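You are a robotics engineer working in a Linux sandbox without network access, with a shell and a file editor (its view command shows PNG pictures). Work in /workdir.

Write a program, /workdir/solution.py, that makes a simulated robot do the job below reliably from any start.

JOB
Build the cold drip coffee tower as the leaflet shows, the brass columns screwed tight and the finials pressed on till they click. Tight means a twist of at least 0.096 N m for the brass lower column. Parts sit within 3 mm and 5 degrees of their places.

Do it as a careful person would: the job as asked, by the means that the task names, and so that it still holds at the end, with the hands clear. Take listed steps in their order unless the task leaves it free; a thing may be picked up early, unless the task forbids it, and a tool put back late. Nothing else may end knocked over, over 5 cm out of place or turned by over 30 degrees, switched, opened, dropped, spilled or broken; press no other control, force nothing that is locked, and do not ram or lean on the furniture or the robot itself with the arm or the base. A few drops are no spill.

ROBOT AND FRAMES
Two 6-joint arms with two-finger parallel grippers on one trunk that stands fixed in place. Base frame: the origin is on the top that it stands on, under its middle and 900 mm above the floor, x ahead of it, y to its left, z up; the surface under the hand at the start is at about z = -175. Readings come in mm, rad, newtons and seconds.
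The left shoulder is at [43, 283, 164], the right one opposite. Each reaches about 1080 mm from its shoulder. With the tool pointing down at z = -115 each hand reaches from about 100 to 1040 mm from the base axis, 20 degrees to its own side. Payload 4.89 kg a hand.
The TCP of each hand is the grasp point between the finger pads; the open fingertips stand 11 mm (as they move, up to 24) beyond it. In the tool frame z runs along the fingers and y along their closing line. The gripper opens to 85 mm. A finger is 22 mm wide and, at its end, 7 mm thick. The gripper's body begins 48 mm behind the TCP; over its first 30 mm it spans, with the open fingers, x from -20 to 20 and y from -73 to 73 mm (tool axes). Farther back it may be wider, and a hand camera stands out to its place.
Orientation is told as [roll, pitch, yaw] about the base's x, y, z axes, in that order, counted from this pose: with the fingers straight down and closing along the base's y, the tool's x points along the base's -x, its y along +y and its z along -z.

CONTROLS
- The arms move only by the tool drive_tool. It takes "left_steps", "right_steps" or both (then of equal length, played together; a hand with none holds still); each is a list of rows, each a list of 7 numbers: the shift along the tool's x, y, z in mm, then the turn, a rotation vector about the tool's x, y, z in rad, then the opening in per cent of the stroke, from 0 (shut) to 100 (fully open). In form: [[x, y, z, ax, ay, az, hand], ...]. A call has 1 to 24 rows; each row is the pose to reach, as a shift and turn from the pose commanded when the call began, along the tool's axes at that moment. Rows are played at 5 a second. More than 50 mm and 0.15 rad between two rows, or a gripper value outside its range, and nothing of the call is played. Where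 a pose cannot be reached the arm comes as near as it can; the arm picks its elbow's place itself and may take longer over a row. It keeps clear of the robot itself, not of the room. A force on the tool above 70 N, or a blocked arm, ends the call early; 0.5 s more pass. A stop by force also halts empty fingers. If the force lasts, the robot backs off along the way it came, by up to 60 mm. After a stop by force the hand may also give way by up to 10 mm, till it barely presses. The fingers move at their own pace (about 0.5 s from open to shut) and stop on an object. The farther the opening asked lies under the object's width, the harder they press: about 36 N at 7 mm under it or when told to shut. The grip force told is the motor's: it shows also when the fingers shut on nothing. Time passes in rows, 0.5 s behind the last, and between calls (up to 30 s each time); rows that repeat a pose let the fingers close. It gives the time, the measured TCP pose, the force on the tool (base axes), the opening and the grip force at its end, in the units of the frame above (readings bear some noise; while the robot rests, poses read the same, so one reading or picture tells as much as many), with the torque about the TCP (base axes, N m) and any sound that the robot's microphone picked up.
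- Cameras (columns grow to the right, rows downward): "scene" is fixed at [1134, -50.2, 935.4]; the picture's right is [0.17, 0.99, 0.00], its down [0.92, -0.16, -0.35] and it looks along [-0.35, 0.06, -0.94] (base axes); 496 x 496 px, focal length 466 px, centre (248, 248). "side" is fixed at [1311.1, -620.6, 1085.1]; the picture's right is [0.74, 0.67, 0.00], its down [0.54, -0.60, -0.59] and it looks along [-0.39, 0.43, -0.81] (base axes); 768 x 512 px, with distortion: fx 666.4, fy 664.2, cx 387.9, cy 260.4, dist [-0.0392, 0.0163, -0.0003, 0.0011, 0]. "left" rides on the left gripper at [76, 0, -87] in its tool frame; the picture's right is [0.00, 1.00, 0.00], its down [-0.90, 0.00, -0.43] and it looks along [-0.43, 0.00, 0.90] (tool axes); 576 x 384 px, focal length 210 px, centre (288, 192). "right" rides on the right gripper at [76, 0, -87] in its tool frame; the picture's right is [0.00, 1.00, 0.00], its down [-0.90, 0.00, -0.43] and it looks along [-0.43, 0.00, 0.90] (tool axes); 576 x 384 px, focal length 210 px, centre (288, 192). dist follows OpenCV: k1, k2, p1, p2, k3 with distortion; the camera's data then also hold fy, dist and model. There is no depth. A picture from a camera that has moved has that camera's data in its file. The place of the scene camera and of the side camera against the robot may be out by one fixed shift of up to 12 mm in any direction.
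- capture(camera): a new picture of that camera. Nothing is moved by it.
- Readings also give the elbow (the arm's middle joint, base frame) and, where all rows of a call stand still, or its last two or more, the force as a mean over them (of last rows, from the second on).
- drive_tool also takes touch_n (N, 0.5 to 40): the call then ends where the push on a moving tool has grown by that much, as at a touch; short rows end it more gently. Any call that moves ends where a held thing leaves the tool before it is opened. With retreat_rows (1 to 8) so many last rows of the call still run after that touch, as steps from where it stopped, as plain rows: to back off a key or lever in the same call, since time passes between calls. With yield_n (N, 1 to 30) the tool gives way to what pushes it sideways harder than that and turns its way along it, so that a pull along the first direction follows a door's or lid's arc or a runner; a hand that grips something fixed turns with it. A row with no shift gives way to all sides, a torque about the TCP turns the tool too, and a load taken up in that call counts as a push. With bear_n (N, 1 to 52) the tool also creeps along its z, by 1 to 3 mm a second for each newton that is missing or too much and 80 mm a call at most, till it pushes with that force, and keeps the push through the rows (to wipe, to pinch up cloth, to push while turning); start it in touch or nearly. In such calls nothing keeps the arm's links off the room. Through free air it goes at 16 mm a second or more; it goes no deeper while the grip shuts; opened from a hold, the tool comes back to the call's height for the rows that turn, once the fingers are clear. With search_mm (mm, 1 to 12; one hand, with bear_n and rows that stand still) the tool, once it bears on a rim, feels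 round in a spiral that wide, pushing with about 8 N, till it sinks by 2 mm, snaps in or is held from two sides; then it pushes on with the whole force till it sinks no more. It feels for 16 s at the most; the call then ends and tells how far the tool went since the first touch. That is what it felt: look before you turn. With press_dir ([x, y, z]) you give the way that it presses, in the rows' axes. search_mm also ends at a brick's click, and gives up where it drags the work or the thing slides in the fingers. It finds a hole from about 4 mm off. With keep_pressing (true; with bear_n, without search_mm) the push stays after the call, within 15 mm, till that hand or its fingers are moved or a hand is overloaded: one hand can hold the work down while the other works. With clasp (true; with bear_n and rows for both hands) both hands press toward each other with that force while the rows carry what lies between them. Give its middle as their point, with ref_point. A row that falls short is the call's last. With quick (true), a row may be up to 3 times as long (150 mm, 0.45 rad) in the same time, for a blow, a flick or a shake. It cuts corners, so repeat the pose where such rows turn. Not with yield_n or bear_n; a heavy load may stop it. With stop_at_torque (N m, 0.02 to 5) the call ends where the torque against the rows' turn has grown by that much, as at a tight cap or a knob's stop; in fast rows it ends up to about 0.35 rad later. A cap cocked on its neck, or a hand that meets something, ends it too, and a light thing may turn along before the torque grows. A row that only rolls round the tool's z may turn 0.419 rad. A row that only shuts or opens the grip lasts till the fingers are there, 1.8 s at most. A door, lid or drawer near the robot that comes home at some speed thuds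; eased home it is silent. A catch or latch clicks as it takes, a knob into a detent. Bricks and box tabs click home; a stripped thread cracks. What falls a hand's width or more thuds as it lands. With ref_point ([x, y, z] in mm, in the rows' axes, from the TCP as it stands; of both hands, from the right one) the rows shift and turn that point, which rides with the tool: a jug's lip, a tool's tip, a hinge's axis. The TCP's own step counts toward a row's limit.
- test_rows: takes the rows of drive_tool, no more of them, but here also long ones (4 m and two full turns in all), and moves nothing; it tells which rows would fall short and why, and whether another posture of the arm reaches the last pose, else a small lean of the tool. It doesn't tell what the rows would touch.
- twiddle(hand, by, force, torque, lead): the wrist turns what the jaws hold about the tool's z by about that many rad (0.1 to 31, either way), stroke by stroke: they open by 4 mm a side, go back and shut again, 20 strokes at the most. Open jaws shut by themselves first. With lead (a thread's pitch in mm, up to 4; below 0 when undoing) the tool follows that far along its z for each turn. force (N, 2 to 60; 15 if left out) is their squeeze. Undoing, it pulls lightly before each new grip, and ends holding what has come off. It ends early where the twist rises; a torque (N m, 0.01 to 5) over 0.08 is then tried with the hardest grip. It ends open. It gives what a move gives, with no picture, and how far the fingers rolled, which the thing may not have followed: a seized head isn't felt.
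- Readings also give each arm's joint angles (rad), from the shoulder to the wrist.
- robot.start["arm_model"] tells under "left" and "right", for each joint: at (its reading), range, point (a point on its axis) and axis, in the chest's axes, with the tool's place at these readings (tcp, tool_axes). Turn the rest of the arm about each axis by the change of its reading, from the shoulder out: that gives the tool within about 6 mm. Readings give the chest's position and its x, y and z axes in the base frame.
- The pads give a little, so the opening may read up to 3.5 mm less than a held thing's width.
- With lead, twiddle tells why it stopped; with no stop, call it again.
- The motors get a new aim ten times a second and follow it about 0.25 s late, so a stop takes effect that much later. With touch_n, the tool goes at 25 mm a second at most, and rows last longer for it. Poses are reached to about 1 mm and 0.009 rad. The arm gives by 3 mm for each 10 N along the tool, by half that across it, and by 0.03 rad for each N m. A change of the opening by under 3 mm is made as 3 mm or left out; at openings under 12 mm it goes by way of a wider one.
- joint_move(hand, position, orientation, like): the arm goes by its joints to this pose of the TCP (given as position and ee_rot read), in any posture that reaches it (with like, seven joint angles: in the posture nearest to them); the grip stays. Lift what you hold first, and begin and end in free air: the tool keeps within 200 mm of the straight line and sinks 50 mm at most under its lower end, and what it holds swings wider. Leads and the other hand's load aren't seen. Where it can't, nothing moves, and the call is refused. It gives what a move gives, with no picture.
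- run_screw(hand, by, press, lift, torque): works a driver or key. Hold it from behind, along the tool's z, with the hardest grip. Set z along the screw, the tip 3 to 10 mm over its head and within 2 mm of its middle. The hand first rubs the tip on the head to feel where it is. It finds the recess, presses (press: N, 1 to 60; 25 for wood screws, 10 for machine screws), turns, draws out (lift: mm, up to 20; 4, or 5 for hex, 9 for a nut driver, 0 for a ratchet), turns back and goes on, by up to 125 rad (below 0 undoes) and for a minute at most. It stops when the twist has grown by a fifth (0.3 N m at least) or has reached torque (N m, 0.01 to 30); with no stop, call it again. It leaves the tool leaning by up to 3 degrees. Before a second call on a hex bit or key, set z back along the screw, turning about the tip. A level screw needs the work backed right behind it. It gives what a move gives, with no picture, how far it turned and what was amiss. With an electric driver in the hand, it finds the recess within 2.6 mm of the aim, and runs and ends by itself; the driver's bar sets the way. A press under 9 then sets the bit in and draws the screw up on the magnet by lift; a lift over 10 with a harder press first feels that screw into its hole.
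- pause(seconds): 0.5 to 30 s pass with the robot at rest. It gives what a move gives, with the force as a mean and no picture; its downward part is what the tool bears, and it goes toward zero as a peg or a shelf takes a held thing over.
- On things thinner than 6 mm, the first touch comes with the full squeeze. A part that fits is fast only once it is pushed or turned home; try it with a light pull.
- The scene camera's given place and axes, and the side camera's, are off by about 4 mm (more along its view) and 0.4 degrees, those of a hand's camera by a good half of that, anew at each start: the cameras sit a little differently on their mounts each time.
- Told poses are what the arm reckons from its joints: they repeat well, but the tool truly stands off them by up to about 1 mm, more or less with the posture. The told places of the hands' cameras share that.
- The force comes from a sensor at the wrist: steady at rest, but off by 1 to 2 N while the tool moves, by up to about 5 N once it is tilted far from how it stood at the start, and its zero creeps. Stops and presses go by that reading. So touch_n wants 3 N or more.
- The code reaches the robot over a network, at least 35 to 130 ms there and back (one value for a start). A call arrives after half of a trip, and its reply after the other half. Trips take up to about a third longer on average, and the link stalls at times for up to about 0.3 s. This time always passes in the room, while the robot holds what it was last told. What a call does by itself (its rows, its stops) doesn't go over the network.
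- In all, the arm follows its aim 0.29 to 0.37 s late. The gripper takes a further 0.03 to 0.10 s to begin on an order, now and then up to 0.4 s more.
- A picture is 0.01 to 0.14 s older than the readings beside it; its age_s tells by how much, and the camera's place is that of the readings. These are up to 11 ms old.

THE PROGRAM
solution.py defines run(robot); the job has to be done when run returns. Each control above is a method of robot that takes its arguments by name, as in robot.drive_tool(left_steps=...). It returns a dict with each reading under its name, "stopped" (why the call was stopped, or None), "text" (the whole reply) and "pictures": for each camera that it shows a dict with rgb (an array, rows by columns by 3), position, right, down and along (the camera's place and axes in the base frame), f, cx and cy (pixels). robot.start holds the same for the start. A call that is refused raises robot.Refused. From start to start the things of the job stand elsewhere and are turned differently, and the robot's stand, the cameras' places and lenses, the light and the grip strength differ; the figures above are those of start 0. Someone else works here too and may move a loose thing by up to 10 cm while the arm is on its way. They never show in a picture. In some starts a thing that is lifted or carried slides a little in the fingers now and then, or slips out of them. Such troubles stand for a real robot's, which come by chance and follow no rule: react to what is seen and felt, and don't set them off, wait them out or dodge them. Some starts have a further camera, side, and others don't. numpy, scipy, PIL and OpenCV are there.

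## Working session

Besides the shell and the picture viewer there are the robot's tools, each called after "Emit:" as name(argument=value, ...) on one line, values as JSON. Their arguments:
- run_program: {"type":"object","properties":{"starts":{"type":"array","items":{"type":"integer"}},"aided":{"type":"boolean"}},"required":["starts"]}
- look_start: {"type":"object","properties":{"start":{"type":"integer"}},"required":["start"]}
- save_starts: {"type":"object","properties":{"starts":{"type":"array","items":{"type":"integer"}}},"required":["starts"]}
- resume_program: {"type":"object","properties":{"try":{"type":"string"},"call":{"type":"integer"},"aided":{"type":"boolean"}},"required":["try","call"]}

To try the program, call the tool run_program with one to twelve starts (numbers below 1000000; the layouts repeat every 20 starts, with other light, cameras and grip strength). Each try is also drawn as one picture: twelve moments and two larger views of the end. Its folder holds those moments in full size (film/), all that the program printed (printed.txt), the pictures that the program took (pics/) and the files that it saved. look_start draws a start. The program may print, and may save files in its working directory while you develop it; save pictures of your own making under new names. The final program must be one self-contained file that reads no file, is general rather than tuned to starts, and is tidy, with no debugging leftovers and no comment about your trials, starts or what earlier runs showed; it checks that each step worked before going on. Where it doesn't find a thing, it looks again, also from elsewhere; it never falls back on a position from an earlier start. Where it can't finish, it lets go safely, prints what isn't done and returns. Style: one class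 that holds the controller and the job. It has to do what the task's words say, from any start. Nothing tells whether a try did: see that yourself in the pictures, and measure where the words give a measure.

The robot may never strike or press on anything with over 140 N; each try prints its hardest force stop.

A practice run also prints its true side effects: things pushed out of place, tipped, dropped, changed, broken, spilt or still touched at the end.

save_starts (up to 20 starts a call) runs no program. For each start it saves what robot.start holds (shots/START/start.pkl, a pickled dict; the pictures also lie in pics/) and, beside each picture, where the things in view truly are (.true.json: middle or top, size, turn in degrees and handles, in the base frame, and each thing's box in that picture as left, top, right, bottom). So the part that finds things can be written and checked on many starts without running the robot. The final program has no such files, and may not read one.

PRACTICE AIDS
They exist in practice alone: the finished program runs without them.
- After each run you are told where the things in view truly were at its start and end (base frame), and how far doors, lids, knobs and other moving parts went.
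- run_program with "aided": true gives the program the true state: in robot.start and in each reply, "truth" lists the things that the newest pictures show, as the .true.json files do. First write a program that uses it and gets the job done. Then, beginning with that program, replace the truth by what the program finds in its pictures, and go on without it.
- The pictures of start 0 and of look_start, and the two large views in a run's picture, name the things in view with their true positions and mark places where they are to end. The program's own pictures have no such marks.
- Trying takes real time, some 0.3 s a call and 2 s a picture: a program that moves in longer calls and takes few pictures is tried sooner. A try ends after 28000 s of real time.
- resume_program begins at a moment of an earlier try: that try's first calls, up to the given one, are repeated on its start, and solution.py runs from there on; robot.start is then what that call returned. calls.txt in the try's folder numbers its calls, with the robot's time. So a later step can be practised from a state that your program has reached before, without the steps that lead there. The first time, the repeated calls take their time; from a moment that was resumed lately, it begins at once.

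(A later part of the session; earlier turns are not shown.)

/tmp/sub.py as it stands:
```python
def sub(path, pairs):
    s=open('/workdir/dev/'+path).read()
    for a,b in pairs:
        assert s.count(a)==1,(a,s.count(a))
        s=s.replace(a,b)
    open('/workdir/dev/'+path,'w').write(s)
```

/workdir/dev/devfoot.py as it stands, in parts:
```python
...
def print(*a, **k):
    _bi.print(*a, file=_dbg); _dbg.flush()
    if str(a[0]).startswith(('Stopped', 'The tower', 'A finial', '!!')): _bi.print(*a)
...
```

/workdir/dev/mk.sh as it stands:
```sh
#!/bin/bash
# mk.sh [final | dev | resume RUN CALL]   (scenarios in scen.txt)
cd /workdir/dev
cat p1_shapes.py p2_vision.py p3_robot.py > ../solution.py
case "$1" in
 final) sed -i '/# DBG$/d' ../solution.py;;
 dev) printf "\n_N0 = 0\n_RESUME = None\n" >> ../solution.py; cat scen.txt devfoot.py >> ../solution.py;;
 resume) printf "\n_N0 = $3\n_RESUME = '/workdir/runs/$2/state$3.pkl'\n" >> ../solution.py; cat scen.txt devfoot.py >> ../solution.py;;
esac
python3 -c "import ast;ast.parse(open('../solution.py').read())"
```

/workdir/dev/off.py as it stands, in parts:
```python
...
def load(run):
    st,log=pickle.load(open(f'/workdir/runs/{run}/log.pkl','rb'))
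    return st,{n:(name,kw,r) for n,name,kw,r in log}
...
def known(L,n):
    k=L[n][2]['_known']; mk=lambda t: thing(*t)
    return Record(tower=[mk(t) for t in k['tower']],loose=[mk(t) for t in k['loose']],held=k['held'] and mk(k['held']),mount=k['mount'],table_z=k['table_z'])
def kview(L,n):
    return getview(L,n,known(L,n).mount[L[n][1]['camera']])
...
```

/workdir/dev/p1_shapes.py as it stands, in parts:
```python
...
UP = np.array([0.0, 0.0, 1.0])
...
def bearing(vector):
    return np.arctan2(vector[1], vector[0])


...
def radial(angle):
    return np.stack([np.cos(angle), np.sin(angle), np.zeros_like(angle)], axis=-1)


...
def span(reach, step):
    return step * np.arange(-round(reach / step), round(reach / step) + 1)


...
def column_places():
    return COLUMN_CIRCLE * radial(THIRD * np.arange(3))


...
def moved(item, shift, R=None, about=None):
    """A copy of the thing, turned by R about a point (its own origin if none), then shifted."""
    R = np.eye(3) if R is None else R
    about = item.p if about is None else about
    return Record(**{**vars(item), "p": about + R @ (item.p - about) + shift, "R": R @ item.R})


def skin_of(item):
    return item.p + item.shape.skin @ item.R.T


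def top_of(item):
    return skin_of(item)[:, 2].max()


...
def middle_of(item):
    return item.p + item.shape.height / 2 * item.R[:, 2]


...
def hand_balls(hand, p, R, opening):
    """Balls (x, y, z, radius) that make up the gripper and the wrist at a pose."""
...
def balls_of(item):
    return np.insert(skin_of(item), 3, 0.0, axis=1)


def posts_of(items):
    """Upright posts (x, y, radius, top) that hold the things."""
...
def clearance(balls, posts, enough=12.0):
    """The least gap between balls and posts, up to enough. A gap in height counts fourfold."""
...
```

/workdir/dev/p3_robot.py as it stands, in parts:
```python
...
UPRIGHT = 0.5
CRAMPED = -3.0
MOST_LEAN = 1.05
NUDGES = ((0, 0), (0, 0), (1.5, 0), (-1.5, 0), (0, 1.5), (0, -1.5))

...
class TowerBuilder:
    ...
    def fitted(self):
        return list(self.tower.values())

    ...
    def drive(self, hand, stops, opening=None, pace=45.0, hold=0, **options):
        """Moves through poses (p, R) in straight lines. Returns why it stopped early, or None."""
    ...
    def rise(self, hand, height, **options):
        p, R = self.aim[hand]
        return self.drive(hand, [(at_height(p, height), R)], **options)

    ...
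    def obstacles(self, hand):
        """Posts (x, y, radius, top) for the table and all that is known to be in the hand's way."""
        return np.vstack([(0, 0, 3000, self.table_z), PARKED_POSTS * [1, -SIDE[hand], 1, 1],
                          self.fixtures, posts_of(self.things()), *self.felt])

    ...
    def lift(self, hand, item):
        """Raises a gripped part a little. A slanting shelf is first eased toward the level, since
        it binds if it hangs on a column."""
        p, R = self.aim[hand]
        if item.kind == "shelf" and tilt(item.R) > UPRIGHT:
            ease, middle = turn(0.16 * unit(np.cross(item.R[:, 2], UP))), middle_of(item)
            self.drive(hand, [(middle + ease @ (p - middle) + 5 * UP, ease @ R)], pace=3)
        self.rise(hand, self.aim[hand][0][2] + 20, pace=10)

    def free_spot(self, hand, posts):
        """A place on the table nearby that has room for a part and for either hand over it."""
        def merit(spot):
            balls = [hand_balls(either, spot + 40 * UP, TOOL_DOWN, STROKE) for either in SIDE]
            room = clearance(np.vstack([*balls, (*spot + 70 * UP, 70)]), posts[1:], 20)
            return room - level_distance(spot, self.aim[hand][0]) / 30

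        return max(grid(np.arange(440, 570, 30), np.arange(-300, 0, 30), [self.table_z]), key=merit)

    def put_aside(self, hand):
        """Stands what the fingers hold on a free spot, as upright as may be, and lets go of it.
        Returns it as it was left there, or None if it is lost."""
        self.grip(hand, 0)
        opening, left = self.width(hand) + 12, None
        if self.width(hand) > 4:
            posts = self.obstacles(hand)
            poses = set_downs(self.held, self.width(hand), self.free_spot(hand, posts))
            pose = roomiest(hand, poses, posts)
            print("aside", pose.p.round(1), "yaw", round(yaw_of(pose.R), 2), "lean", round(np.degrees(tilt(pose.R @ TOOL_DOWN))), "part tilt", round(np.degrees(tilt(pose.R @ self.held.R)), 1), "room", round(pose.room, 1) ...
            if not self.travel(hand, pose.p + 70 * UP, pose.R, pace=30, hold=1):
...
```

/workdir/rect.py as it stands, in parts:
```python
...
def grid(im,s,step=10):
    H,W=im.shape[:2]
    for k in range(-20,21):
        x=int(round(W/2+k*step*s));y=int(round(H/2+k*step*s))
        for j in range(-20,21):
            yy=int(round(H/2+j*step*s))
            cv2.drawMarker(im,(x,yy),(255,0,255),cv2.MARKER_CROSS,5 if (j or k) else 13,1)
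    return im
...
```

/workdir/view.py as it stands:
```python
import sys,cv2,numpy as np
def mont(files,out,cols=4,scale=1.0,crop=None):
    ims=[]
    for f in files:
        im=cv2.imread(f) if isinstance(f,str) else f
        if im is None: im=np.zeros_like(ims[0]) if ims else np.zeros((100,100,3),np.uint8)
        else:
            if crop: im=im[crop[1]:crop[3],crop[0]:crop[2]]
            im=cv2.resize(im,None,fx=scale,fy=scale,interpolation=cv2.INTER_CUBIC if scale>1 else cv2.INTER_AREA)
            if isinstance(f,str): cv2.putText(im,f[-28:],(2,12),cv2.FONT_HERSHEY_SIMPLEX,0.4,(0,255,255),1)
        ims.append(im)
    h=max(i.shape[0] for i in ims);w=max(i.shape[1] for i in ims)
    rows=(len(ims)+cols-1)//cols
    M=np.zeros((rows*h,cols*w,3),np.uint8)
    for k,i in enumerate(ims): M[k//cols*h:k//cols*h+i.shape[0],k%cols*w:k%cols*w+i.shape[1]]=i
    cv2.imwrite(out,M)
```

```bash
cd /workdir && cat dev/off.py && sed -n 1,260p dev/p1_shapes.py
```

```text
"""offline helpers"""
import pickle, numpy as np, cv2, sys
sys.path.insert(0,'/workdir')
src=''.join(open('/workdir/dev/'+f).read() for f in ('p1_shapes.py','p2_vision.py','p3_robot.py'))
exec(src)
from view import mont
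def load(run):
    st,log=pickle.load(open(f'/workdir/runs/{run}/log.pkl','rb'))
    return st,{n:(name,kw,r) for n,name,kw,r in log}
def getview(L,n,mount):
    hand=L[n][1]['camera']; pic=L[n][2]['pictures'][hand]
    v=make_view(pic,mount); v.R=v.told_axes.T@LENS_AXES; v.p=v.told_eye-v.R@LENS; v.rgb=pic['rgb']; v.place=v.eye+[50,0,0]
    m=n
    while hand+'_gripper_width' not in L[m][2]: m-=1
    for low,high in finger_boxes(L[m][2][hand+'_gripper_width']): cover(v,grid(*zip(low,high))@v.R.T+v.p)
    return v
def overlay(v,items,others=(),s=5,half=(75,60),centre=None,cols=((0,255,0),(255,0,255),(0,255,255),(255,0,0))):
    im=cv2.resize(v.rgb[...,::-1].copy(),None,fx=s,fy=s,interpolation=cv2.INTER_CUBIC)
    for k,it in enumerate(items):
        P,T=outline(it,v.eye,[o for o in others if o is not it]); uv=project(v,P); fr=pixels(v.free,uv)>0
        for (a,b),f in zip(uv,fr):
            if f: cv2.circle(im,(int((a+.5)*s),int((b+.5)*s)),1,cols[k%len(cols)],-1)
    c=project(v,items[0].p+items[0].R@(items[0].shape.height/2*UP)) if centre is None else centre
    x0=int(np.clip(c[0]-half[0],0,576-2*half[0]))*s; y0=int(np.clip(c[1]-half[1],0,384-2*half[1]))*s
    return im[y0:y0+2*half[1]*s,x0:x0+2*half[0]*s]
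def known(L,n):
    k=L[n][2]['_known']; mk=lambda t: thing(*t)
    return Record(tower=[mk(t) for t in k['tower']],loose=[mk(t) for t in k['loose']],held=k['held'] and mk(k['held']),mount=k['mount'],table_z=k['table_z'])
def kview(L,n):
    return getview(L,n,known(L,n).mount[L[n][1]['camera']])
def caps(L,a,b): return [n for n in range(a,b+1) if n in L and L[n][0]=='capture']
"""Builds the cold drip coffee tower, step by step as its leaflet shows.

Parts are found by fitting their known outlines to the hand cameras' pictures. Lengths are in
mm, angles in rad; a pose is a position p and a rotation matrix R in the robot's base frame.
"""
from functools import lru_cache
from itertools import combinations, islice, product
from types import SimpleNamespace as Record

import cv2
import numpy as np
from scipy.optimize import least_squares
from scipy.spatial.distance import cdist
from scipy.spatial.transform import Rotation

UP = np.array([0.0, 0.0, 1.0])
TOOL_DOWN = np.diag([-1.0, 1.0, -1.0])
TABLE_Z = -175.0
TABLE_END = (930.0, 650.0)
TRAY_FLOOR = 4.0
TRAY_SIZE = np.array([303.0, 264.0, 13.4])
LEAFLET_CORNERS = np.array([(0, -212, 0), (0, 212, 0), (-152, 212, 265), (-152, -212, 265)], float)
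COLUMN_CIRCLE = 60.0
THIRD = 2 * np.pi / 3
RAY_STEPS = np.linspace(0, 1, 40)


# ---------------------------------------------------------------- geometry

def turn(rotvec):
    return Rotation.from_rotvec(rotvec).as_matrix()


def spin(angle):
    return turn(angle * UP)


def unit(vector):
    return vector / (np.linalg.norm(vector, axis=-1, keepdims=True) + 1e-9)


def bearing(vector):
    return np.arctan2(vector[1], vector[0])


def heading(R):
    return bearing(R[:, 0])


def tilt(R):
    return np.arccos(np.clip(R[2, 2], -1, 1))


def angle_between(R, other):
    return Rotation.from_matrix(R.T @ other).magnitude()


def leaning(azimuth, angle):
    """The turn that leans the upright by the angle toward the azimuth."""
    return spin(azimuth) @ turn([0, angle, 0])


def at_height(p, z):
    return np.array([p[0], p[1], z])


def level_distance(a, b):
    return np.hypot(a[0] - b[0], a[1] - b[1])


def wrap(angle, period=2 * np.pi):
    return (angle + period / 2) % period - period / 2


def radial(angle):
    return np.stack([np.cos(angle), np.sin(angle), np.zeros_like(angle)], axis=-1)


def arc(centre, r, start=0.0, end=2 * np.pi):
    """Points and tangents of a level arc."""
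    n = int(np.clip(r * (end - start) / 2.5, 10, 56))
    angles = start + (end - start) * (np.arange(n) + 0.5) / n
    return np.asarray(centre) + r * radial(angles), radial(angles + np.pi / 2)


def line(a, b):
    """Points and tangents of a straight edge."""
    a, b = np.asarray(a, float), np.asarray(b, float)
    length = np.linalg.norm(b - a)
    n = max(3, int(length / 3))
    return a + (b - a) * (np.arange(n)[:, None] + 0.5) / n, np.tile((b - a) / length, (n, 1))


def ring(r, z, n=10):
    return r * radial(np.arange(n) * 2 * np.pi / n) + z * UP


def stack(*heights):
    return np.outer(heights, UP)


def rectangle(length, width, z, corner=0.0):
    """The four sides of a level rectangle, each cut short at its corners."""
    x, y = length / 2, width / 2
    return [edge for s in (-1, 1) for edge in (line((s * x, corner - y, z), (s * x, y - corner, z)),
                                               line((corner - x, s * y, z), (x - corner, s * y, z)))]


def grid(*axes):
    return np.stack(np.meshgrid(*axes, indexing="ij"), axis=-1).reshape(-1, len(axes))


def span(reach, step):
    return step * np.arange(-round(reach / step), round(reach / step) + 1)


# ---------------------------------------------------------------- the parts

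def lathe(section, rims=(), at=(0, 0, 0), sides=True):
    """A turned solid: its (radius, height) section and the corners of it that show as rims."""
    section = np.array(section, float)
    radius, top = section.max(axis=0)
    solid = np.zeros((int(4 * top) + 8, int(8 * radius) + 16), np.uint8)
    middle = solid.shape[1] // 2
    for side in (-1, 1):
        cv2.fillPoly(solid, [np.int32(np.round(section * [4 * side, 4] + [middle, 4]))], 1)
    solid = cv2.erode(solid, np.ones((5, 5), np.uint8))[:, middle:]
    walls = [(a, b) for a, b in zip(section, section[1:]) if sides and b[1] > a[1] + 4]
    levels = [level for a, b in zip(section, section[1:])
              for level in np.linspace(a, b, int(np.linalg.norm(b - a) / 5) + 2)[1:]]
    return Record(section=section, rims=section[list(rims)], walls=walls, solid=solid > 0,
                  skin=np.vstack([ring(r, z, 8 + int(r)) for r, z in levels]) + at,
                  at=np.array(at, float), radius=radius, top=top)


def resting_tilts(piece):
    """The tilts at which a turned solid can lie on a flat top, and the one at which it tips over."""
    rows, radii = np.nonzero(piece.solid)
    r, z = (piece.section - [0, np.average(rows, weights=radii + 0.5) / 4 - 1]).T
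    tilts = np.radians(np.arange(181))
    lift = (np.outer(np.sin(tilts), r) - np.outer(np.cos(tilts), z)).max(axis=1)
    lowest = [k for k in range(181) if lift[k] == lift[max(k - 8, 0):k + 9].min()]
    return tilts[lowest], tilts[np.argmax(np.diff(lift) < 0)]


def shape(pieces, colour, core, curves=(), period=None, rest=TRAY_FLOOR, clear=False):
    """colour: HSV bounds of the points in core; period: the turn after which it looks the same;
    rest: how high over the table its underside waits; clear: what lies behind it shows through."""
    body = pieces[0]
    widest = body.section[body.section[:, 0] > body.radius - 0.5, 1]
    tilts, tipping = resting_tilts(body)
    return Record(pieces=pieces, colour=colour, core=np.array(core, float), curves=list(curves),
                  period=period, rest=rest, clear=clear, tilts=[0.0] if period else list(tilts),
                  tipping=tipping, waist=widest.mean(), skin=np.vstack([s.skin for s in pieces]),
                  height=max(s.at[2] + s.top for s in pieces),
                  radius=max(np.hypot(*s.at[:2]) + s.radius for s in pieces))


def edges_only(curves):
    return Record(pieces=[], curves=curves, period=2 * np.pi, height=0.0)


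def column_places():
    return COLUMN_CIRCLE * radial(THIRD * np.arange(3))


def column(shoulder, top, colour):
    section = [(0, 0), (8.8, 0), (8.8, shoulder), (4.7, shoulder), (4.7, top - 2), (3, top), (0, top)]
    return shape([lathe(section, (1, 2, 4))], colour, stack(*np.linspace(5, top - 8, 14)))


def base_shape():
    plate = lathe([(0, 0), (82, 0), (82, 18), (80, 20), (0, 20)], sides=False)
    collar = lathe([(30.3, 0), (36, 0), (36, 6), (32.3, 6)], (0, 1, 2, 3), (0, 0, 20))
    studs = [lathe([(0, 0), (3, 0), (3, 11), (2, 12), (0, 12)], (1, 2), at + 20 * UP)
             for at in column_places()]
    label = [(points - [60, 0, 0], tangents) for points, tangents in rectangle(13.2, 50.2, 20.3)]
    return shape([plate, collar] + studs, ((26, 68), (0.08, 0.6), (0.5, 1)), ring(34.2, 26, 16),
                 label, 2 * np.pi, 0.0)


def shelf_shape():
    pieces = [lathe([(18.7, 0), (41, 0), (41, 8), (18.7, 8)], (3,), sides=False)]
    curves = []
    for k, at in enumerate(column_places()):
        angle, out, side = k * THIRD, at / COLUMN_CIRCLE, 13.4 * radial(k * THIRD + np.pi / 2)
        pieces.append(lathe([(5.4, 0), (13.4, 0), (13.4, 8), (5.4, 8)], (3,), at, False))
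        pieces.append(lathe([(0, 0), (10, 0), (10, 8), (0, 8)], (), 44 * out, False))
        curves += [arc(at + 8 * UP, 13.4, angle - 1.5, angle + 1.5),
                   arc(8 * UP, 41, angle + 0.37, angle + THIRD - 0.37)]
        curves += [line(40 * out + s * side + 8 * UP, at + s * side + 8 * UP) for s in (-1, 1)]
    return shape(pieces, WALNUT, ring(30, 8, 12), curves, THIRD, TRAY_FLOOR + 12)


WALNUT = ((14, 34), (0.26, 0.62), (0.15, 0.85))
BRASS = ((33, 68), (0.38, 1), (0.2, 1))
SHAPES = {
    "base": base_shape(),
    "shelf": shelf_shape(),
    "tray": edges_only([edge for d in (-3, 3) for edge in rectangle(*TRAY_SIZE + [d, d, 0], 18)]),
    "leaflet": edges_only(list(map(line, LEAFLET_CORNERS, np.roll(LEAFLET_CORNERS, 1, axis=0)))),
    "brass column": column(95, 116, BRASS),
    "black column": column(80, 97, ((-180, 360), (0, 0.42), (0, 0.55))),
    "finial": shape(
        [lathe([(0, 13), (5, 13), (5.7, 0), (9.3, 0), (9.3, 15.7), (4.9, 20.3), (0, 20.3)], (2, 3, 4, 5))],
        ((33, 68), (0.33, 1), (0.2, 1)), np.vstack([ring(6, 5, 5), ring(6, 14, 5)])),
    "carafe": shape(
        [lathe([(0, 0), (29.5, 0), (29.5, 37), (21, 55), (21, 65), (17.5, 65), (17.5, 55), (0, 55)],
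               (1, 4, 5))],
        ((-180, 360), (0, 0.3), (0.42, 1)), np.vstack([ring(19, 65), ring(12, 50, 5)]), clear=True),
    "funnel": shape(
        [lathe([(0, 0), (15, 0), (16, 8), (23.5, 8), (23.5, 20), (20.4, 20), (5, 3), (0, 3)],
               (1, 3, 4, 5))],
        ((212, 232), (0.48, 1), (0.15, 1)), np.vstack([ring(19, 18), ring(11, 12, 5)])),
    "cup": shape(
        [lathe([(0, 0), (17, 0), (17, 13.5), (26.6, 13.5), (27, 59), (24, 59), (24, 17.5), (0, 17.5)],
               (1, 3, 4, 5))],
        ((16, 38), (0.45, 1), (0.25, 1)), np.vstack([ring(16, 22), ring(16, 42)]), clear=True),
    "chamber": shape(
        [lathe([(0, 0), (17, 0), (17, 13.5), (29.5, 13.5), (29.5, 70), (26.5, 70), (26.5, 17.5),
                (0, 17.5)], (1, 3, 4, 5))],
        ((198, 216), (0.26, 0.64), (0.3, 1)), np.vstack([ring(18, 22), ring(18, 50)]), clear=True),
    "valve": shape(
        [lathe([(0, 0), (11, 0), (11, 11), (5.8, 11), (5.8, 42), (4.8, 43), (0, 43)], (1, 2, 4))],
        ((-15, 12), (0.4, 1), (0.2, 1)), np.vstack([ring(7, 7, 6), stack(16, 24, 32, 39)])),
    "filter": shape(
        [lathe([(0, 0), (21.5, 0), (23, 1.5), (23, 5), (6, 5), (6, 31), (5, 32), (0, 32)],
               (2, 3, 5))],
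        ((-180, 360), (0, 0.16), (0.63, 1)), ring(16, 5, 12)),
    "spreader": shape(
        [lathe([(0, 0), (23, 0), (23, 6), (27, 6), (27, 9), (7, 9), (7, 22), (6, 23), (0, 23)],
               (1, 3, 4, 5, 6))],
        ((-180, 360), (0, 0.2), (0.3, 1)), np.vstack([ring(25, 8.5, 16), ring(15, 9, 4)])),
    "lid": shape(
        [lathe([(0, 0), (25.5, 0), (25.5, 6), (29.5, 6), (29.5, 11), (9, 11), (9, 24), (7.5, 25.5),
                (0, 25.5)], (1, 3, 4, 5, 6))],
        WALNUT, np.vstack([ring(24, 11), ring(13, 11, 5)])),
}
TRAY_COLOURS = {"right": ((62, 140), (0.12, 0.55), (0.3, 1)),
                "left": ((150, 260), (0.03, 0.3), (0.25, 0.9))}


def thing(kind, p, R=None):
    return Record(kind=kind, shape=SHAPES[kind], p=np.array(p, float),
                  R=np.eye(3) if R is None else R, examined=False)


def moved(item, shift, R=None, about=None):
    """A copy of the thing, turned by R about a point (its own origin if none), then shifted."""
    R = np.eye(3) if R is None else R
    about = item.p if about is None else about
    return Record(**{**vars(item), "p": about + R @ (item.p - about) + shift, "R": R @ item.R})


def skin_of(item):
    return item.p + item.shape.skin @ item.R.T


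def top_of(item):
    return skin_of(item)[:, 2].max()
```

```bash
cd /workdir && sed -n 260,507p dev/p1_shapes.py; grep -n -E "^ *38[0-9]" runs/054_start252/calls.txt | cut -c1-250
```

```text
    return skin_of(item)[:, 2].max()


def bottom_of(item):
    return skin_of(item)[:, 2].min()


def middle_of(item):
    return item.p + item.shape.height / 2 * item.R[:, 2]


def resting(kind, R, place):
    """A thing in the attitude R, its middle over the place and its lowest point level with it."""
    item = thing(kind, np.zeros(3), R)
    return moved(item, place - at_height(middle_of(item), bottom_of(item)))


def without(items, item):
    return [other for other in items if other is not item]


def pixels(image, uv):
    cols = np.clip(np.rint(uv[..., 0]), 0, image.shape[1] - 1).astype(int)
    rows = np.clip(np.rint(uv[..., 1]), 0, image.shape[0] - 1).astype(int)
    return image[rows, cols]


def within(points, piece):
    """Which of the points, given from the piece's foot, lie in its solid."""
    cells = np.stack([np.hypot(points[..., 0], points[..., 1]), points[..., 2] + 1], axis=-1)
    return pixels(piece.solid, 4 * cells)


def overlap(item, others):
    """The share of a thing's skin that lies in other things, even if it is a little higher up."""
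    points = skin_of(item) + 1.5 * UP
    return np.any([within((points - other.p) @ other.R - piece.at, piece)
                   for other in others for piece in other.shape.pieces], axis=0).mean()


def behind(points, eye, piece):
    """Which of the points, given in the frame of the piece's part, it hides from the eye."""
    start, ray = points - piece.at, unit(eye - points)
    to_middle, reach = piece.top / 2 * UP - start, np.hypot(piece.radius, piece.top / 2)
    closest = (to_middle * ray).sum(axis=1, keepdims=True)
    hit = np.linalg.norm(to_middle - closest * ray, axis=1) < reach
    if hit.any():
        first, last = (np.maximum(closest[hit] + way, 0.7) for way in (-reach, reach))
        path = start[hit, None] + (first + (last - first) * RAY_STEPS)[..., None] * ray[hit, None]
        hit[hit] = within(path, piece).any(axis=1)
    return hit


def unhidden(points, eye, items):
    seen = np.ones(len(points), bool)
    for item in items:
        local, local_eye = (points - item.p) @ item.R, (eye - item.p) @ item.R
        for piece in item.shape.pieces:
            seen &= ~behind(local, local_eye, piece)
    return seen


def outline(item, eye, others=()):
    """Points and tangents of the thing's edges that can be seen from the eye, one to a pixel."""
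    curves = list(item.shape.curves)
    for piece in item.shape.pieces:
        curves += [arc(piece.at + z * UP, r) for r, z in piece.rims]
        x, y, z = (eye - item.p) @ item.R - piece.at
        for (r0, z0), (r1, z1) in piece.walls:
            cos = (r0 + (z - z0) * (r1 - r0) / (z1 - z0)) / max(np.hypot(x, y), 1e-6)
            for side in (-1, 1) if abs(cos) < 1 else ():
                out = radial(np.arctan2(y, x) + side * np.arccos(cos))
                curves.append(line(piece.at + r0 * out + z0 * UP, piece.at + r1 * out + z1 * UP))
    points = np.vstack([c[0] for c in curves]) @ item.R.T + item.p
    tangents = np.vstack([c[1] for c in curves]) @ item.R.T
    seen = np.flatnonzero(unhidden(points, eye, [item, *others]))
    cells = np.rint(150 * unit(points[seen] - eye)) @ [1, 400, 160000]
    seen = seen[np.unique(cells, return_index=True)[1]]
    return points[seen], tangents[seen]


def merged(items, eye):
    """One rigid thing made of all the edges of the items that can be seen from the eye."""
    origin = items[0].p
    edges = [outline(item, eye, without(items, item)) for item in items]
    form = edges_only([(points - origin, tangents) for points, tangents in edges])
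    return Record(shape=form, p=origin, R=np.eye(3))


# ---------------------------------------------------------------- the hand and its room

SIDE = {"left": 1, "right": -1}
OTHER = {"left": "right", "right": "left"}
STROKE = 85.0
ARM_AXIS = np.array([60.0, 420.0, 164.0])
ARM_REACH = 808.0
LENS = np.array([75.7, 0.0, -87.4])
LENS_AXES = np.array([[0, 1, 0], [-0.90264, 0, -0.43039], [-0.43039, 0, 0.90264]])
LENS_BOX = ((54, -22, -110), (100, 22, -66))


def tool_down(yaw, pitch=0.0):
    return leaning(yaw, pitch) @ TOOL_DOWN


def yaw_of(R):
    return heading(R @ TOOL_DOWN)


def finger_reach(opening):
    """How far the fingertips stand beyond the TCP at this opening."""
    return 24.2 - 57.15 + np.sqrt(57.15 ** 2 - (opening / 2 - 6) ** 2)


def finger_boxes(opening):
    """Boxes (low corner, high corner) in the tool's frame that hold the fingers and the palm."""
    tip, half = finger_reach(opening), opening / 2
    boxes = [((-20, -73, -100), (20, 73, -48))]
    for low, high in (((-11.5, half, tip - 40), (11.5, half + 7, tip)),
                      ((-7.5, half, tip - 40), (7.5, half + 14, tip - 5)),
                      ((-19.5, min(half, 8), -60), (19.5, half + 14, tip - 38)),
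                      ((-14, half, -60), (14, half + 40, tip - 43))):
        boxes += [(low, high), ((low[0], -high[1], low[2]), (high[0], -low[1], high[2]))]
    return np.array(boxes, float)


@lru_cache
def gripper_balls(opening):
    """Balls (x, y, z, radius) in the tool's frame that make up the gripper and its camera."""
    balls = [grid([0], [0], np.arange(-110, -240, -20), [42])]
    for low, high in np.concatenate([finger_boxes(opening), [LENS_BOX]]):
        box = grid(*[np.linspace(a, b, int((b - a) / 5) + 2) for a, b in zip(low, high)], [0])
        balls.append(box[((box[:, :3] == low) | (box[:, :3] == high)).any(axis=1)])
    return np.vstack(balls)


def wrist_joints(hand, p, R):
    """The middles of the wrist's three joints, from the tool's end on, and the shoulder."""
    side, last = SIDE[hand], p - 242 * R[:, 2]
    axis = ARM_AXIS * [1, side, 1]
    across = radial(bearing(last - axis) + side * np.arcsin(134 / level_distance(last, axis)) + np.pi / 2)
    middle = last + 100 * unit(np.cross(across, R[:, 2]))
    return last, middle, middle + 127 * side * across, axis - 134 * side * across


def within_reach(hand, p, R, spare=6.0):
    """Whether the arm is long enough for the pose and its last joint can turn that far."""
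    last, middle, _, shoulder = wrist_joints(hand, p, R)
    rolled = np.arccos(np.clip(unit(middle - last) @ R[:, 0], -1, 1))
    return np.linalg.norm(middle - shoulder) < ARM_REACH - spare and rolled < 2.8 and abs(yaw_of(R)) < 2.7


def reaching(hand, place, spare):
    """This hand if it reaches the place with so much to spare or is the nearer, else the other."""
    return hand if place[1] * SIDE[hand] > 0 or within_reach(hand, place, TOOL_DOWN, spare) else OTHER[hand]


def drawn_in(hand, p, R):
    """The pose, drawn level toward the shoulder where the arm is too short for it."""
    _, middle, _, shoulder = wrist_joints(hand, p, R)
    excess = level_distance(middle, shoulder) - np.sqrt(ARM_REACH ** 2 - (middle - shoulder)[2] ** 2)
    return p - max(excess, 0) * unit(at_height(middle - shoulder, 0)), R


def in_steps(start, stops, pace):
    """Poses along straight lines from the start through the stops, each a row from the last."""
    path = []
    for (p0, R0), (p, R) in zip([start, *stops], stops):
        swing = Rotation.from_matrix(R0.T @ R).as_rotvec()
        n = int(np.ceil(max(1, np.linalg.norm(p - p0) / pace, np.linalg.norm(swing) / 0.145) - 1e-6))
        path += [(p0 + (p - p0) * k / n, R0 @ turn(swing * k / n)) for k in range(1, n + 1)]
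    return path


def hand_balls(hand, p, R, opening):
    """Balls (x, y, z, radius) that make up the gripper and the wrist at a pose."""
    balls = gripper_balls(opening).copy()
    balls[:, :3] = balls[:, :3] @ R.T + p
    last, middle, first, _ = wrist_joints(hand, p, R)
    wrist = np.vstack([np.linspace(last, middle, 3), np.linspace(middle, first, 4)])
    return np.vstack([balls, np.column_stack([wrist, np.full(len(wrist), 58.0)])])


def balls_of(item):
    return np.insert(skin_of(item), 3, 0.0, axis=1)


def posts_of(items):
    """Upright posts (x, y, radius, top) that hold the things."""
    posts = [np.zeros((0, 4))]
    for item in items:
        if tilt(item.R) > 0.1:
            posts.append(np.insert(skin_of(item), 2, 1.0, axis=1))
            continue
        for piece in item.shape.pieces:
            r, z = piece.section[piece.section[:, 0] > 0].T
            posts.append(np.insert(item.p + (piece.at + stack(*z)) @ item.R.T, 2, r, axis=1))
    return np.vstack(posts)


def clearance(balls, posts, enough=12.0):
    """The least gap between balls and posts, up to enough. A gap in height counts fourfold."""
    gap, lowest = enough, balls[:, 2] - balls[:, 3]
    for band in np.array_split(posts[np.argsort(posts[:, 3])], 8):
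        low = lowest < band[:, 3].max(initial=-np.inf) + enough / 4
        aside = cdist(balls[low, :2], band[:, :2]) - band[:, 2] - balls[low, 3:]
        gap = np.maximum(aside, 4 * (lowest[low, None] - band[:, 3])).min(initial=gap)
    return gap


def height_near(posts, place, reach):
    """The highest top of the posts within reach of a place."""
    return posts[cdist(posts[:, :2], [place[:2]])[:, 0] < posts[:, 2] + reach, 3].max(initial=TABLE_Z)


def posts_at(item, posts):
    """Posts that are given in a thing's frame, in the base frame."""
    return np.insert(posts[:, [0, 1, 3]] @ item.R.T + item.p, 2, posts[:, 2], axis=1)


PARKED = np.array([620.0, 600.0, 130.0])                                # of the left hand
PARKED_POSTS = grid([220, 420, 620], PARKED[1:2], [150], [600])
BENCH_POSTS = grid([100], span(700, 100), [140], [0])
LEAFLET_POSTS = np.vstack([grid([-152 * k], span(210, 21), [15], [265 * min(k, 1) + 15])
                           for k in np.arange(9) / 7])
TRAY_POSTS = np.vstack([np.insert(points, 2, 3.5, axis=1) for points, _ in rectangle(*TRAY_SIZE)]
                       + [grid(span(120, 30), span(105, 35), [25], [TRAY_FLOOR])])
BASKET_POSTS = grid(span(240, 60), [-235, -295, -355], [45], [120])     # from the right tray's middle


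def option(p, R, width, opening, cost, then=()):
    """A pose for the hand, which needs room there open and shut, and at the poses that follow."""
    return Record(p=p, R=R, width=width, opening=opening, cost=cost,
                  stances=[(p, R, width), (p, R, opening), *then])


def roomiest(hand, options, posts, roomy=10.0):
    """The option that gives the hand most room between the posts at the least cost."""
    best, best_merit = None, -np.inf
    for pose in sorted(options, key=lambda pose: pose.cost):
        if roomy - pose.cost > best_merit and all(within_reach(hand, p, R) for p, R, _ in pose.stances):
            pose.room = min(clearance(hand_balls(hand, *stance), posts, roomy) for stance in pose.stances)
            merit = pose.room + 8 * min(pose.room - 2, 0) - pose.cost
            if merit > best_merit:
                best, best_merit = pose, merit
    if best is None:
        raise RuntimeError(f"a part lies beyond the reach of the {hand} hand")
    return best
380:380 1157.5 s drive_tool
381:381 1158.7 s drive_tool
382:382 1158.7 s capture
383:383 1159.9 s drive_tool
384:384 1164.1 s drive_tool
385:385 1165.0 s drive_tool
386:386 1169.4 s drive_tool
387:387 1172.5 s drive_tool
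388:388 1173.6 s drive_tool
389:389 1174.9 s drive_tool
```

```bash
cd /workdir && cat > /tmp/chk.py <<'EOF'
exec(open('/workdir/dev/off.py').read())
for run in ('053_start252','054_start252'):
    st,L=load(run)
    n=382; k=known(L,n); v=kview(L,n)
    # held at the next picture is known in the tool frame
    pick=[t for t in L if t>n and L[t][0]=='capture'][0]
    S=pickle.load(open('/workdir/runs/053_start252/state351.pkl','rb'))
    h=known(L,pick).held
    if h is None: h=H
    H=h
    w=moved(h,v.p,v.R,np.zeros(3))
    print(run,'shelf',w.p.round(1),'arm ends',(w.p+column_places()@w.R.T).round(1).tolist())
    sk=skin_of(w)
    for t in k.tower:
        ts=skin_of(t); d=cdist(sk[:,:2],ts[:,:2]); above=ts[None,:,2]>sk[:,None,2]
        if above.any(): print('   ',t.kind,t.p.round(),'least level gap to what is above: %.1f'%d[above].min(), 'clearance', round(clearance(balls_of(moved(w,20*UP)),posts_of([t]),30),1))
    for m in range(383,389):
        r=L[m][2]
        if 'right_position' in r: print('  ',m,L[m][0],r['right_position'],r['right_gripper_width'],r.get('heard'))
    if run=='053_start252':
        ims=[L[m][2]['pictures']['right']['rgb'][...,::-1] for m in (375,377,382,385)]
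        cv2.imwrite('/tmp/o.png',np.vstack([np.hstack(ims[:2]),np.hstack(ims[2:])]))
EOF
python3 /tmp/chk.py
```

```text
053_start252 shelf [ 803.7   23.6 -162.6] arm ends [[862.5, 18.2, -172.8], [778.4, 78.0, -161.0], [770.0, -25.3, -154.0]]
    base [ 713.  -72. -175.] least level gap to what is above: 1.9 clearance 28.8
    brass column [ 737. -127. -155.] least level gap to what is above: 84.9 clearance 30.0
    brass column [ 748.  -24. -155.] least level gap to what is above: 1.9 clearance 0.7
    brass column [ 653.  -66. -155.] least level gap to what is above: 101.5 clearance 30.0
    carafe [ 712.  -72. -155.] least level gap to what is above: 31.9 clearance 30.0
    funnel [713. -72. -98.] least level gap to what is above: 37.4 clearance 30.0
    shelf [713. -72. -60.] least level gap to what is above: 0.4 clearance -4.2
    cup [712. -72. -66.] least level gap to what is above: 33.9 clearance 30.0
    filter [713. -72. -48.] least level gap to what is above: 37.2 clearance 30.0
    spreader [712. -72. -13.] least level gap to what is above: 34.0 clearance 30.0
    black column [ 737. -127.  -52.] least level gap to what is above: 85.3 clearance 30.0
    black column [748. -24. -52.] least level gap to what is above: 1.4 clearance 0.2
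    black column [654. -66. -52.] least level gap to what is above: 101.4 clearance 30.0
   383 drive_tool [781.3, 26.9, -115.6] 24.0 None
   384 drive_tool [696.5, -95.0, 111.4] 24.0 None
   386 drive_tool [696.5, -94.9, 111.4] 24.0 None
   387 drive_tool [696.4, -95.1, 84.5] 24.0 None
   388 drive_tool [696.6, -95.1, 57.3] 24.0 thud
054_start252 shelf [ 803.2   24.6 -161.8] arm ends [[862.0, 18.9, -172.0], [778.2, 79.1, -159.9], [769.3, -24.2, -153.5]]
    base [ 713.  -72. -175.] least level gap to what is above: 0.9 clearance 29.6
    brass column [ 737. -127. -155.] least level gap to what is above: 85.6 clearance 30.0
    brass column [ 748.  -24. -155.] least level gap to what is above: 0.7 clearance -0.3
    brass column [ 654.  -66. -155.] least level gap to what is above: 101.0 clearance 30.0
    carafe [ 712.  -72. -155.] least level gap to what is above: 31.9 clearance 30.0
    funnel [713. -72. -98.] least level gap to what is above: 37.5 clearance 30.0
    shelf [713. -72. -60.] least level gap to what is above: 0.3 clearance -5.4
    cup [713. -72. -66.] least level gap to what is above: 33.9 clearance 30.0
    filter [714. -72. -48.] least level gap to what is above: 37.2 clearance 30.0
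    spreader [713. -72. -13.] least level gap to what is above: 34.0 clearance 30.0
    black column [ 737. -127.  -52.] least level gap to what is above: 86.0 clearance 30.0
    black column [748. -24. -52.] least level gap to what is above: 0.5 clearance -0.9
    black column [654. -66. -52.] least level gap to what is above: 100.9 clearance 30.0
   383 drive_tool [780.5, 27.9, -115.1] 24.0 None
   384 drive_tool [696.0, -94.2, 111.7] 21.6 thud, thud, thud
   385 drive_tool [696.0, -94.1, 111.6] 21.6 None
   386 drive_tool [530.4, -117.6, -80.3] 21.6 None
   387 drive_tool [529.7, -118.2, -140.4] 0.0 None
   388 drive_tool [529.7, -118.3, -140.4] 0.0 None
```

View /tmp/o.png

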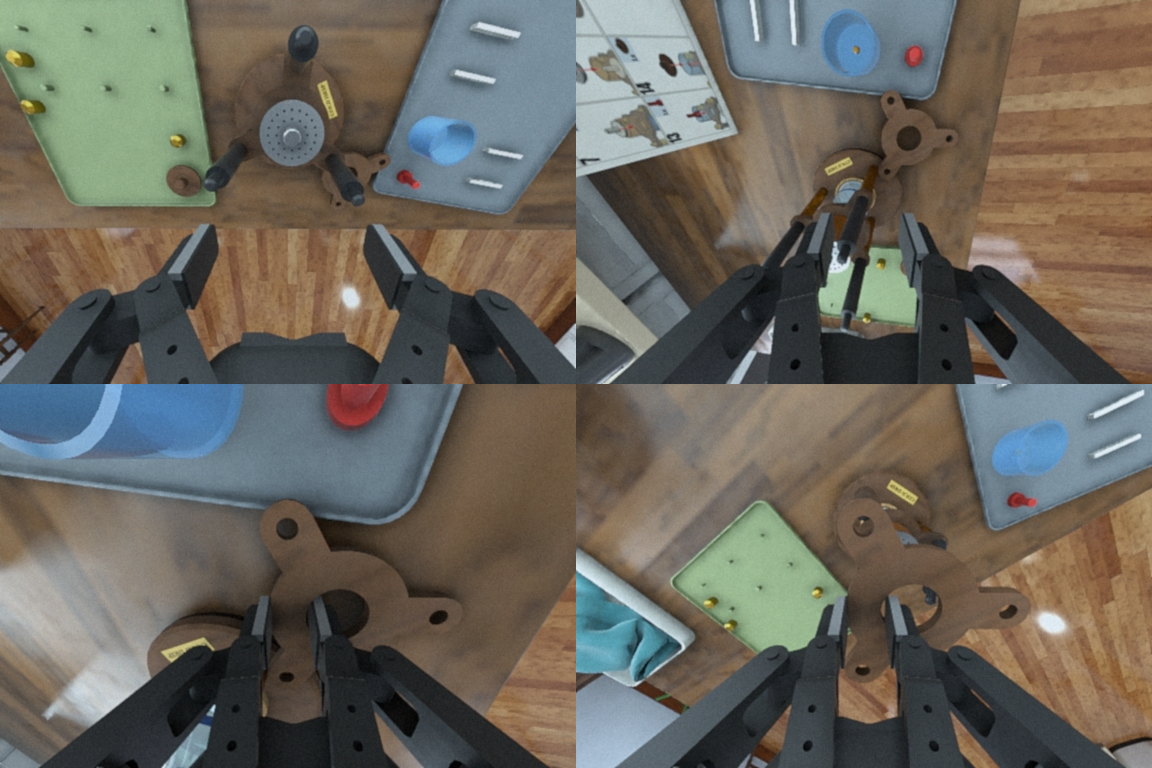

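```bash
cd /workdir && python3 - <<'EOF'
exec(open('/tmp/sub.py').read())
sub('p3_robot.py', [
('''        self.rise(hand, self.aim[hand][0][2] + 20, pace=10)

''', '''        self.rise(hand, self.aim[hand][0][2] + 20, pace=10)
        if top_of(item) < self.table_z + UNDER_SHELF:
            self.draw_out(hand)

    def draw_out(self, hand):
        """Moves the held part away from the tower if it would catch on a shelf or column in rising."""
        (p, R), posts = self.aim[hand], self.obstacles(hand)
        part = moved(self.held, p, R, np.zeros(3))
        balls = np.vstack([balls_of(part), hand_balls(hand, p, R, part.width)])

        def merit(shift):
            midway, end = (clearance(balls + [*share * shift, 0], posts, 8) for share in (0.5, 1))
            return midway + 3 * end - np.linalg.norm(shift) / 5

        if clearance(balls_of(part), posts_of(self.fitted())) < 6:
            ways = grid(bearing(middle_of(part) - self.tower[0].p) + span(1.2, 0.3), [10, 15, 25, 40])
            shift = max((far * radial(azimuth) for azimuth, far in ways), key=merit)
            print("!! draw out", shift.round(1), round(merit(shift), 1))  # DBG
            self.drive(hand, [(p + shift, R)], pace=4, touch_n=4)

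'''),
('''CRAMPED = -3.0
''', '''CRAMPED = -3.0
UNDER_SHELF = 110.0
'''),
])
EOF
dev/mk.sh resume 053_start252 351 && echo ok
```

```text
ok
```

Emit:
resume_program(try="053_start252", call=351)

```text
start 252: the program ran to its end; ended at 1562 s after 225 calls; force stops 0; side effects: none; picture: runs/055_start252/film.png
truly, at the start (base frame, mm): coffee tower base middle [713.0, -73.0, -159.0], turned -157.0 degrees; small coffee carafe middle [627.0, 335.0, -138.0], turned 80.0 degrees; carafe funnel middle [744.0, -378.0, -161.0], turned 11.0 degrees; black upper column middle [675.0, -425.0, -122.0], turned 90.0 degrees; black upper column middle [675.0, -340.0, -122.0], turned 90.0 degrees; black upper column middle [675.0, -255.0, -122.0], turned 90.0 degrees; walnut tower shelf middle [617.0, 195.0, -155.0], turned 80.0 degrees; walnut tower shelf middle [779.0, 277.0, -155.0], turned 80.0 degrees; amber grounds cup middle [701.0, 322.0, -141.0], turned 80.0 degrees; white filter disc middle [820.0, -425.0, -155.0], turned 90.0 degrees; steel drip spreader middle [820.0, -340.0, -159.0], turned 90.0 degrees; blue water chamber middle [739.0, 142.0, -136.0], turned 80.0 degrees; red drip valve middle [811.0, 129.0, -149.0], turned 80.0 degrees; walnut chamber lid middle [820.0, -255.0, -158.0], turned 90.0 degrees; brass lower column middle [605.0, -425.0, -113.0], turned 90.0 degrees; brass lower column middle [605.0, -340.0, -113.0], turned 90.0 degrees
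truly, at the end (base frame, mm): coffee tower base middle [713.0, -73.0, -159.0], turned -156.0 degrees; small coffee carafe middle [713.0, -73.0, -122.0], turned 75.0 degrees; carafe funnel middle [713.0, -73.0, -88.0], turned 6.0 degrees; black upper column middle [654.0, -66.0, -3.0], turned 90.0 degrees; black upper column middle [749.0, -25.0, -3.0], turned 110.0 degrees; black upper column middle [737.0, -128.0, -3.0], turned 101.0 degrees; walnut tower shelf middle [698.0, -70.0, -56.0], turned 84.0 degrees; walnut tower shelf middle [698.0, -71.0, 32.0], turned 83.0 degrees; amber grounds cup middle [713.0, -72.0, -36.0], turned 80.0 degrees; steel drip spreader middle [712.0, -71.0, -1.0], turned 91.0 degrees; blue water chamber middle [714.0, -72.0, 57.0], turned 80.0 degrees; red drip valve middle [714.0, -72.0, 62.0], turned 79.0 degrees; walnut chamber lid middle [714.0, -72.0, 99.0], turned 84.0 degrees; brass lower column middle [749.0, -24.0, -97.0], turned 97.0 degrees; brass lower column middle [737.0, -128.0, -97.0], turned 95.0 degrees; column finial middle [654.0, -66.0, 46.0], turned 179.0 degrees
!! layout -1 {}
!! draw out [24.9 -2.2  0. ] 26.8
!! step 17 chamber took 2 attempts
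!! step 18 valve took 2 attempts
!! end call 576 sim 1562 real 747 cpu 205
```

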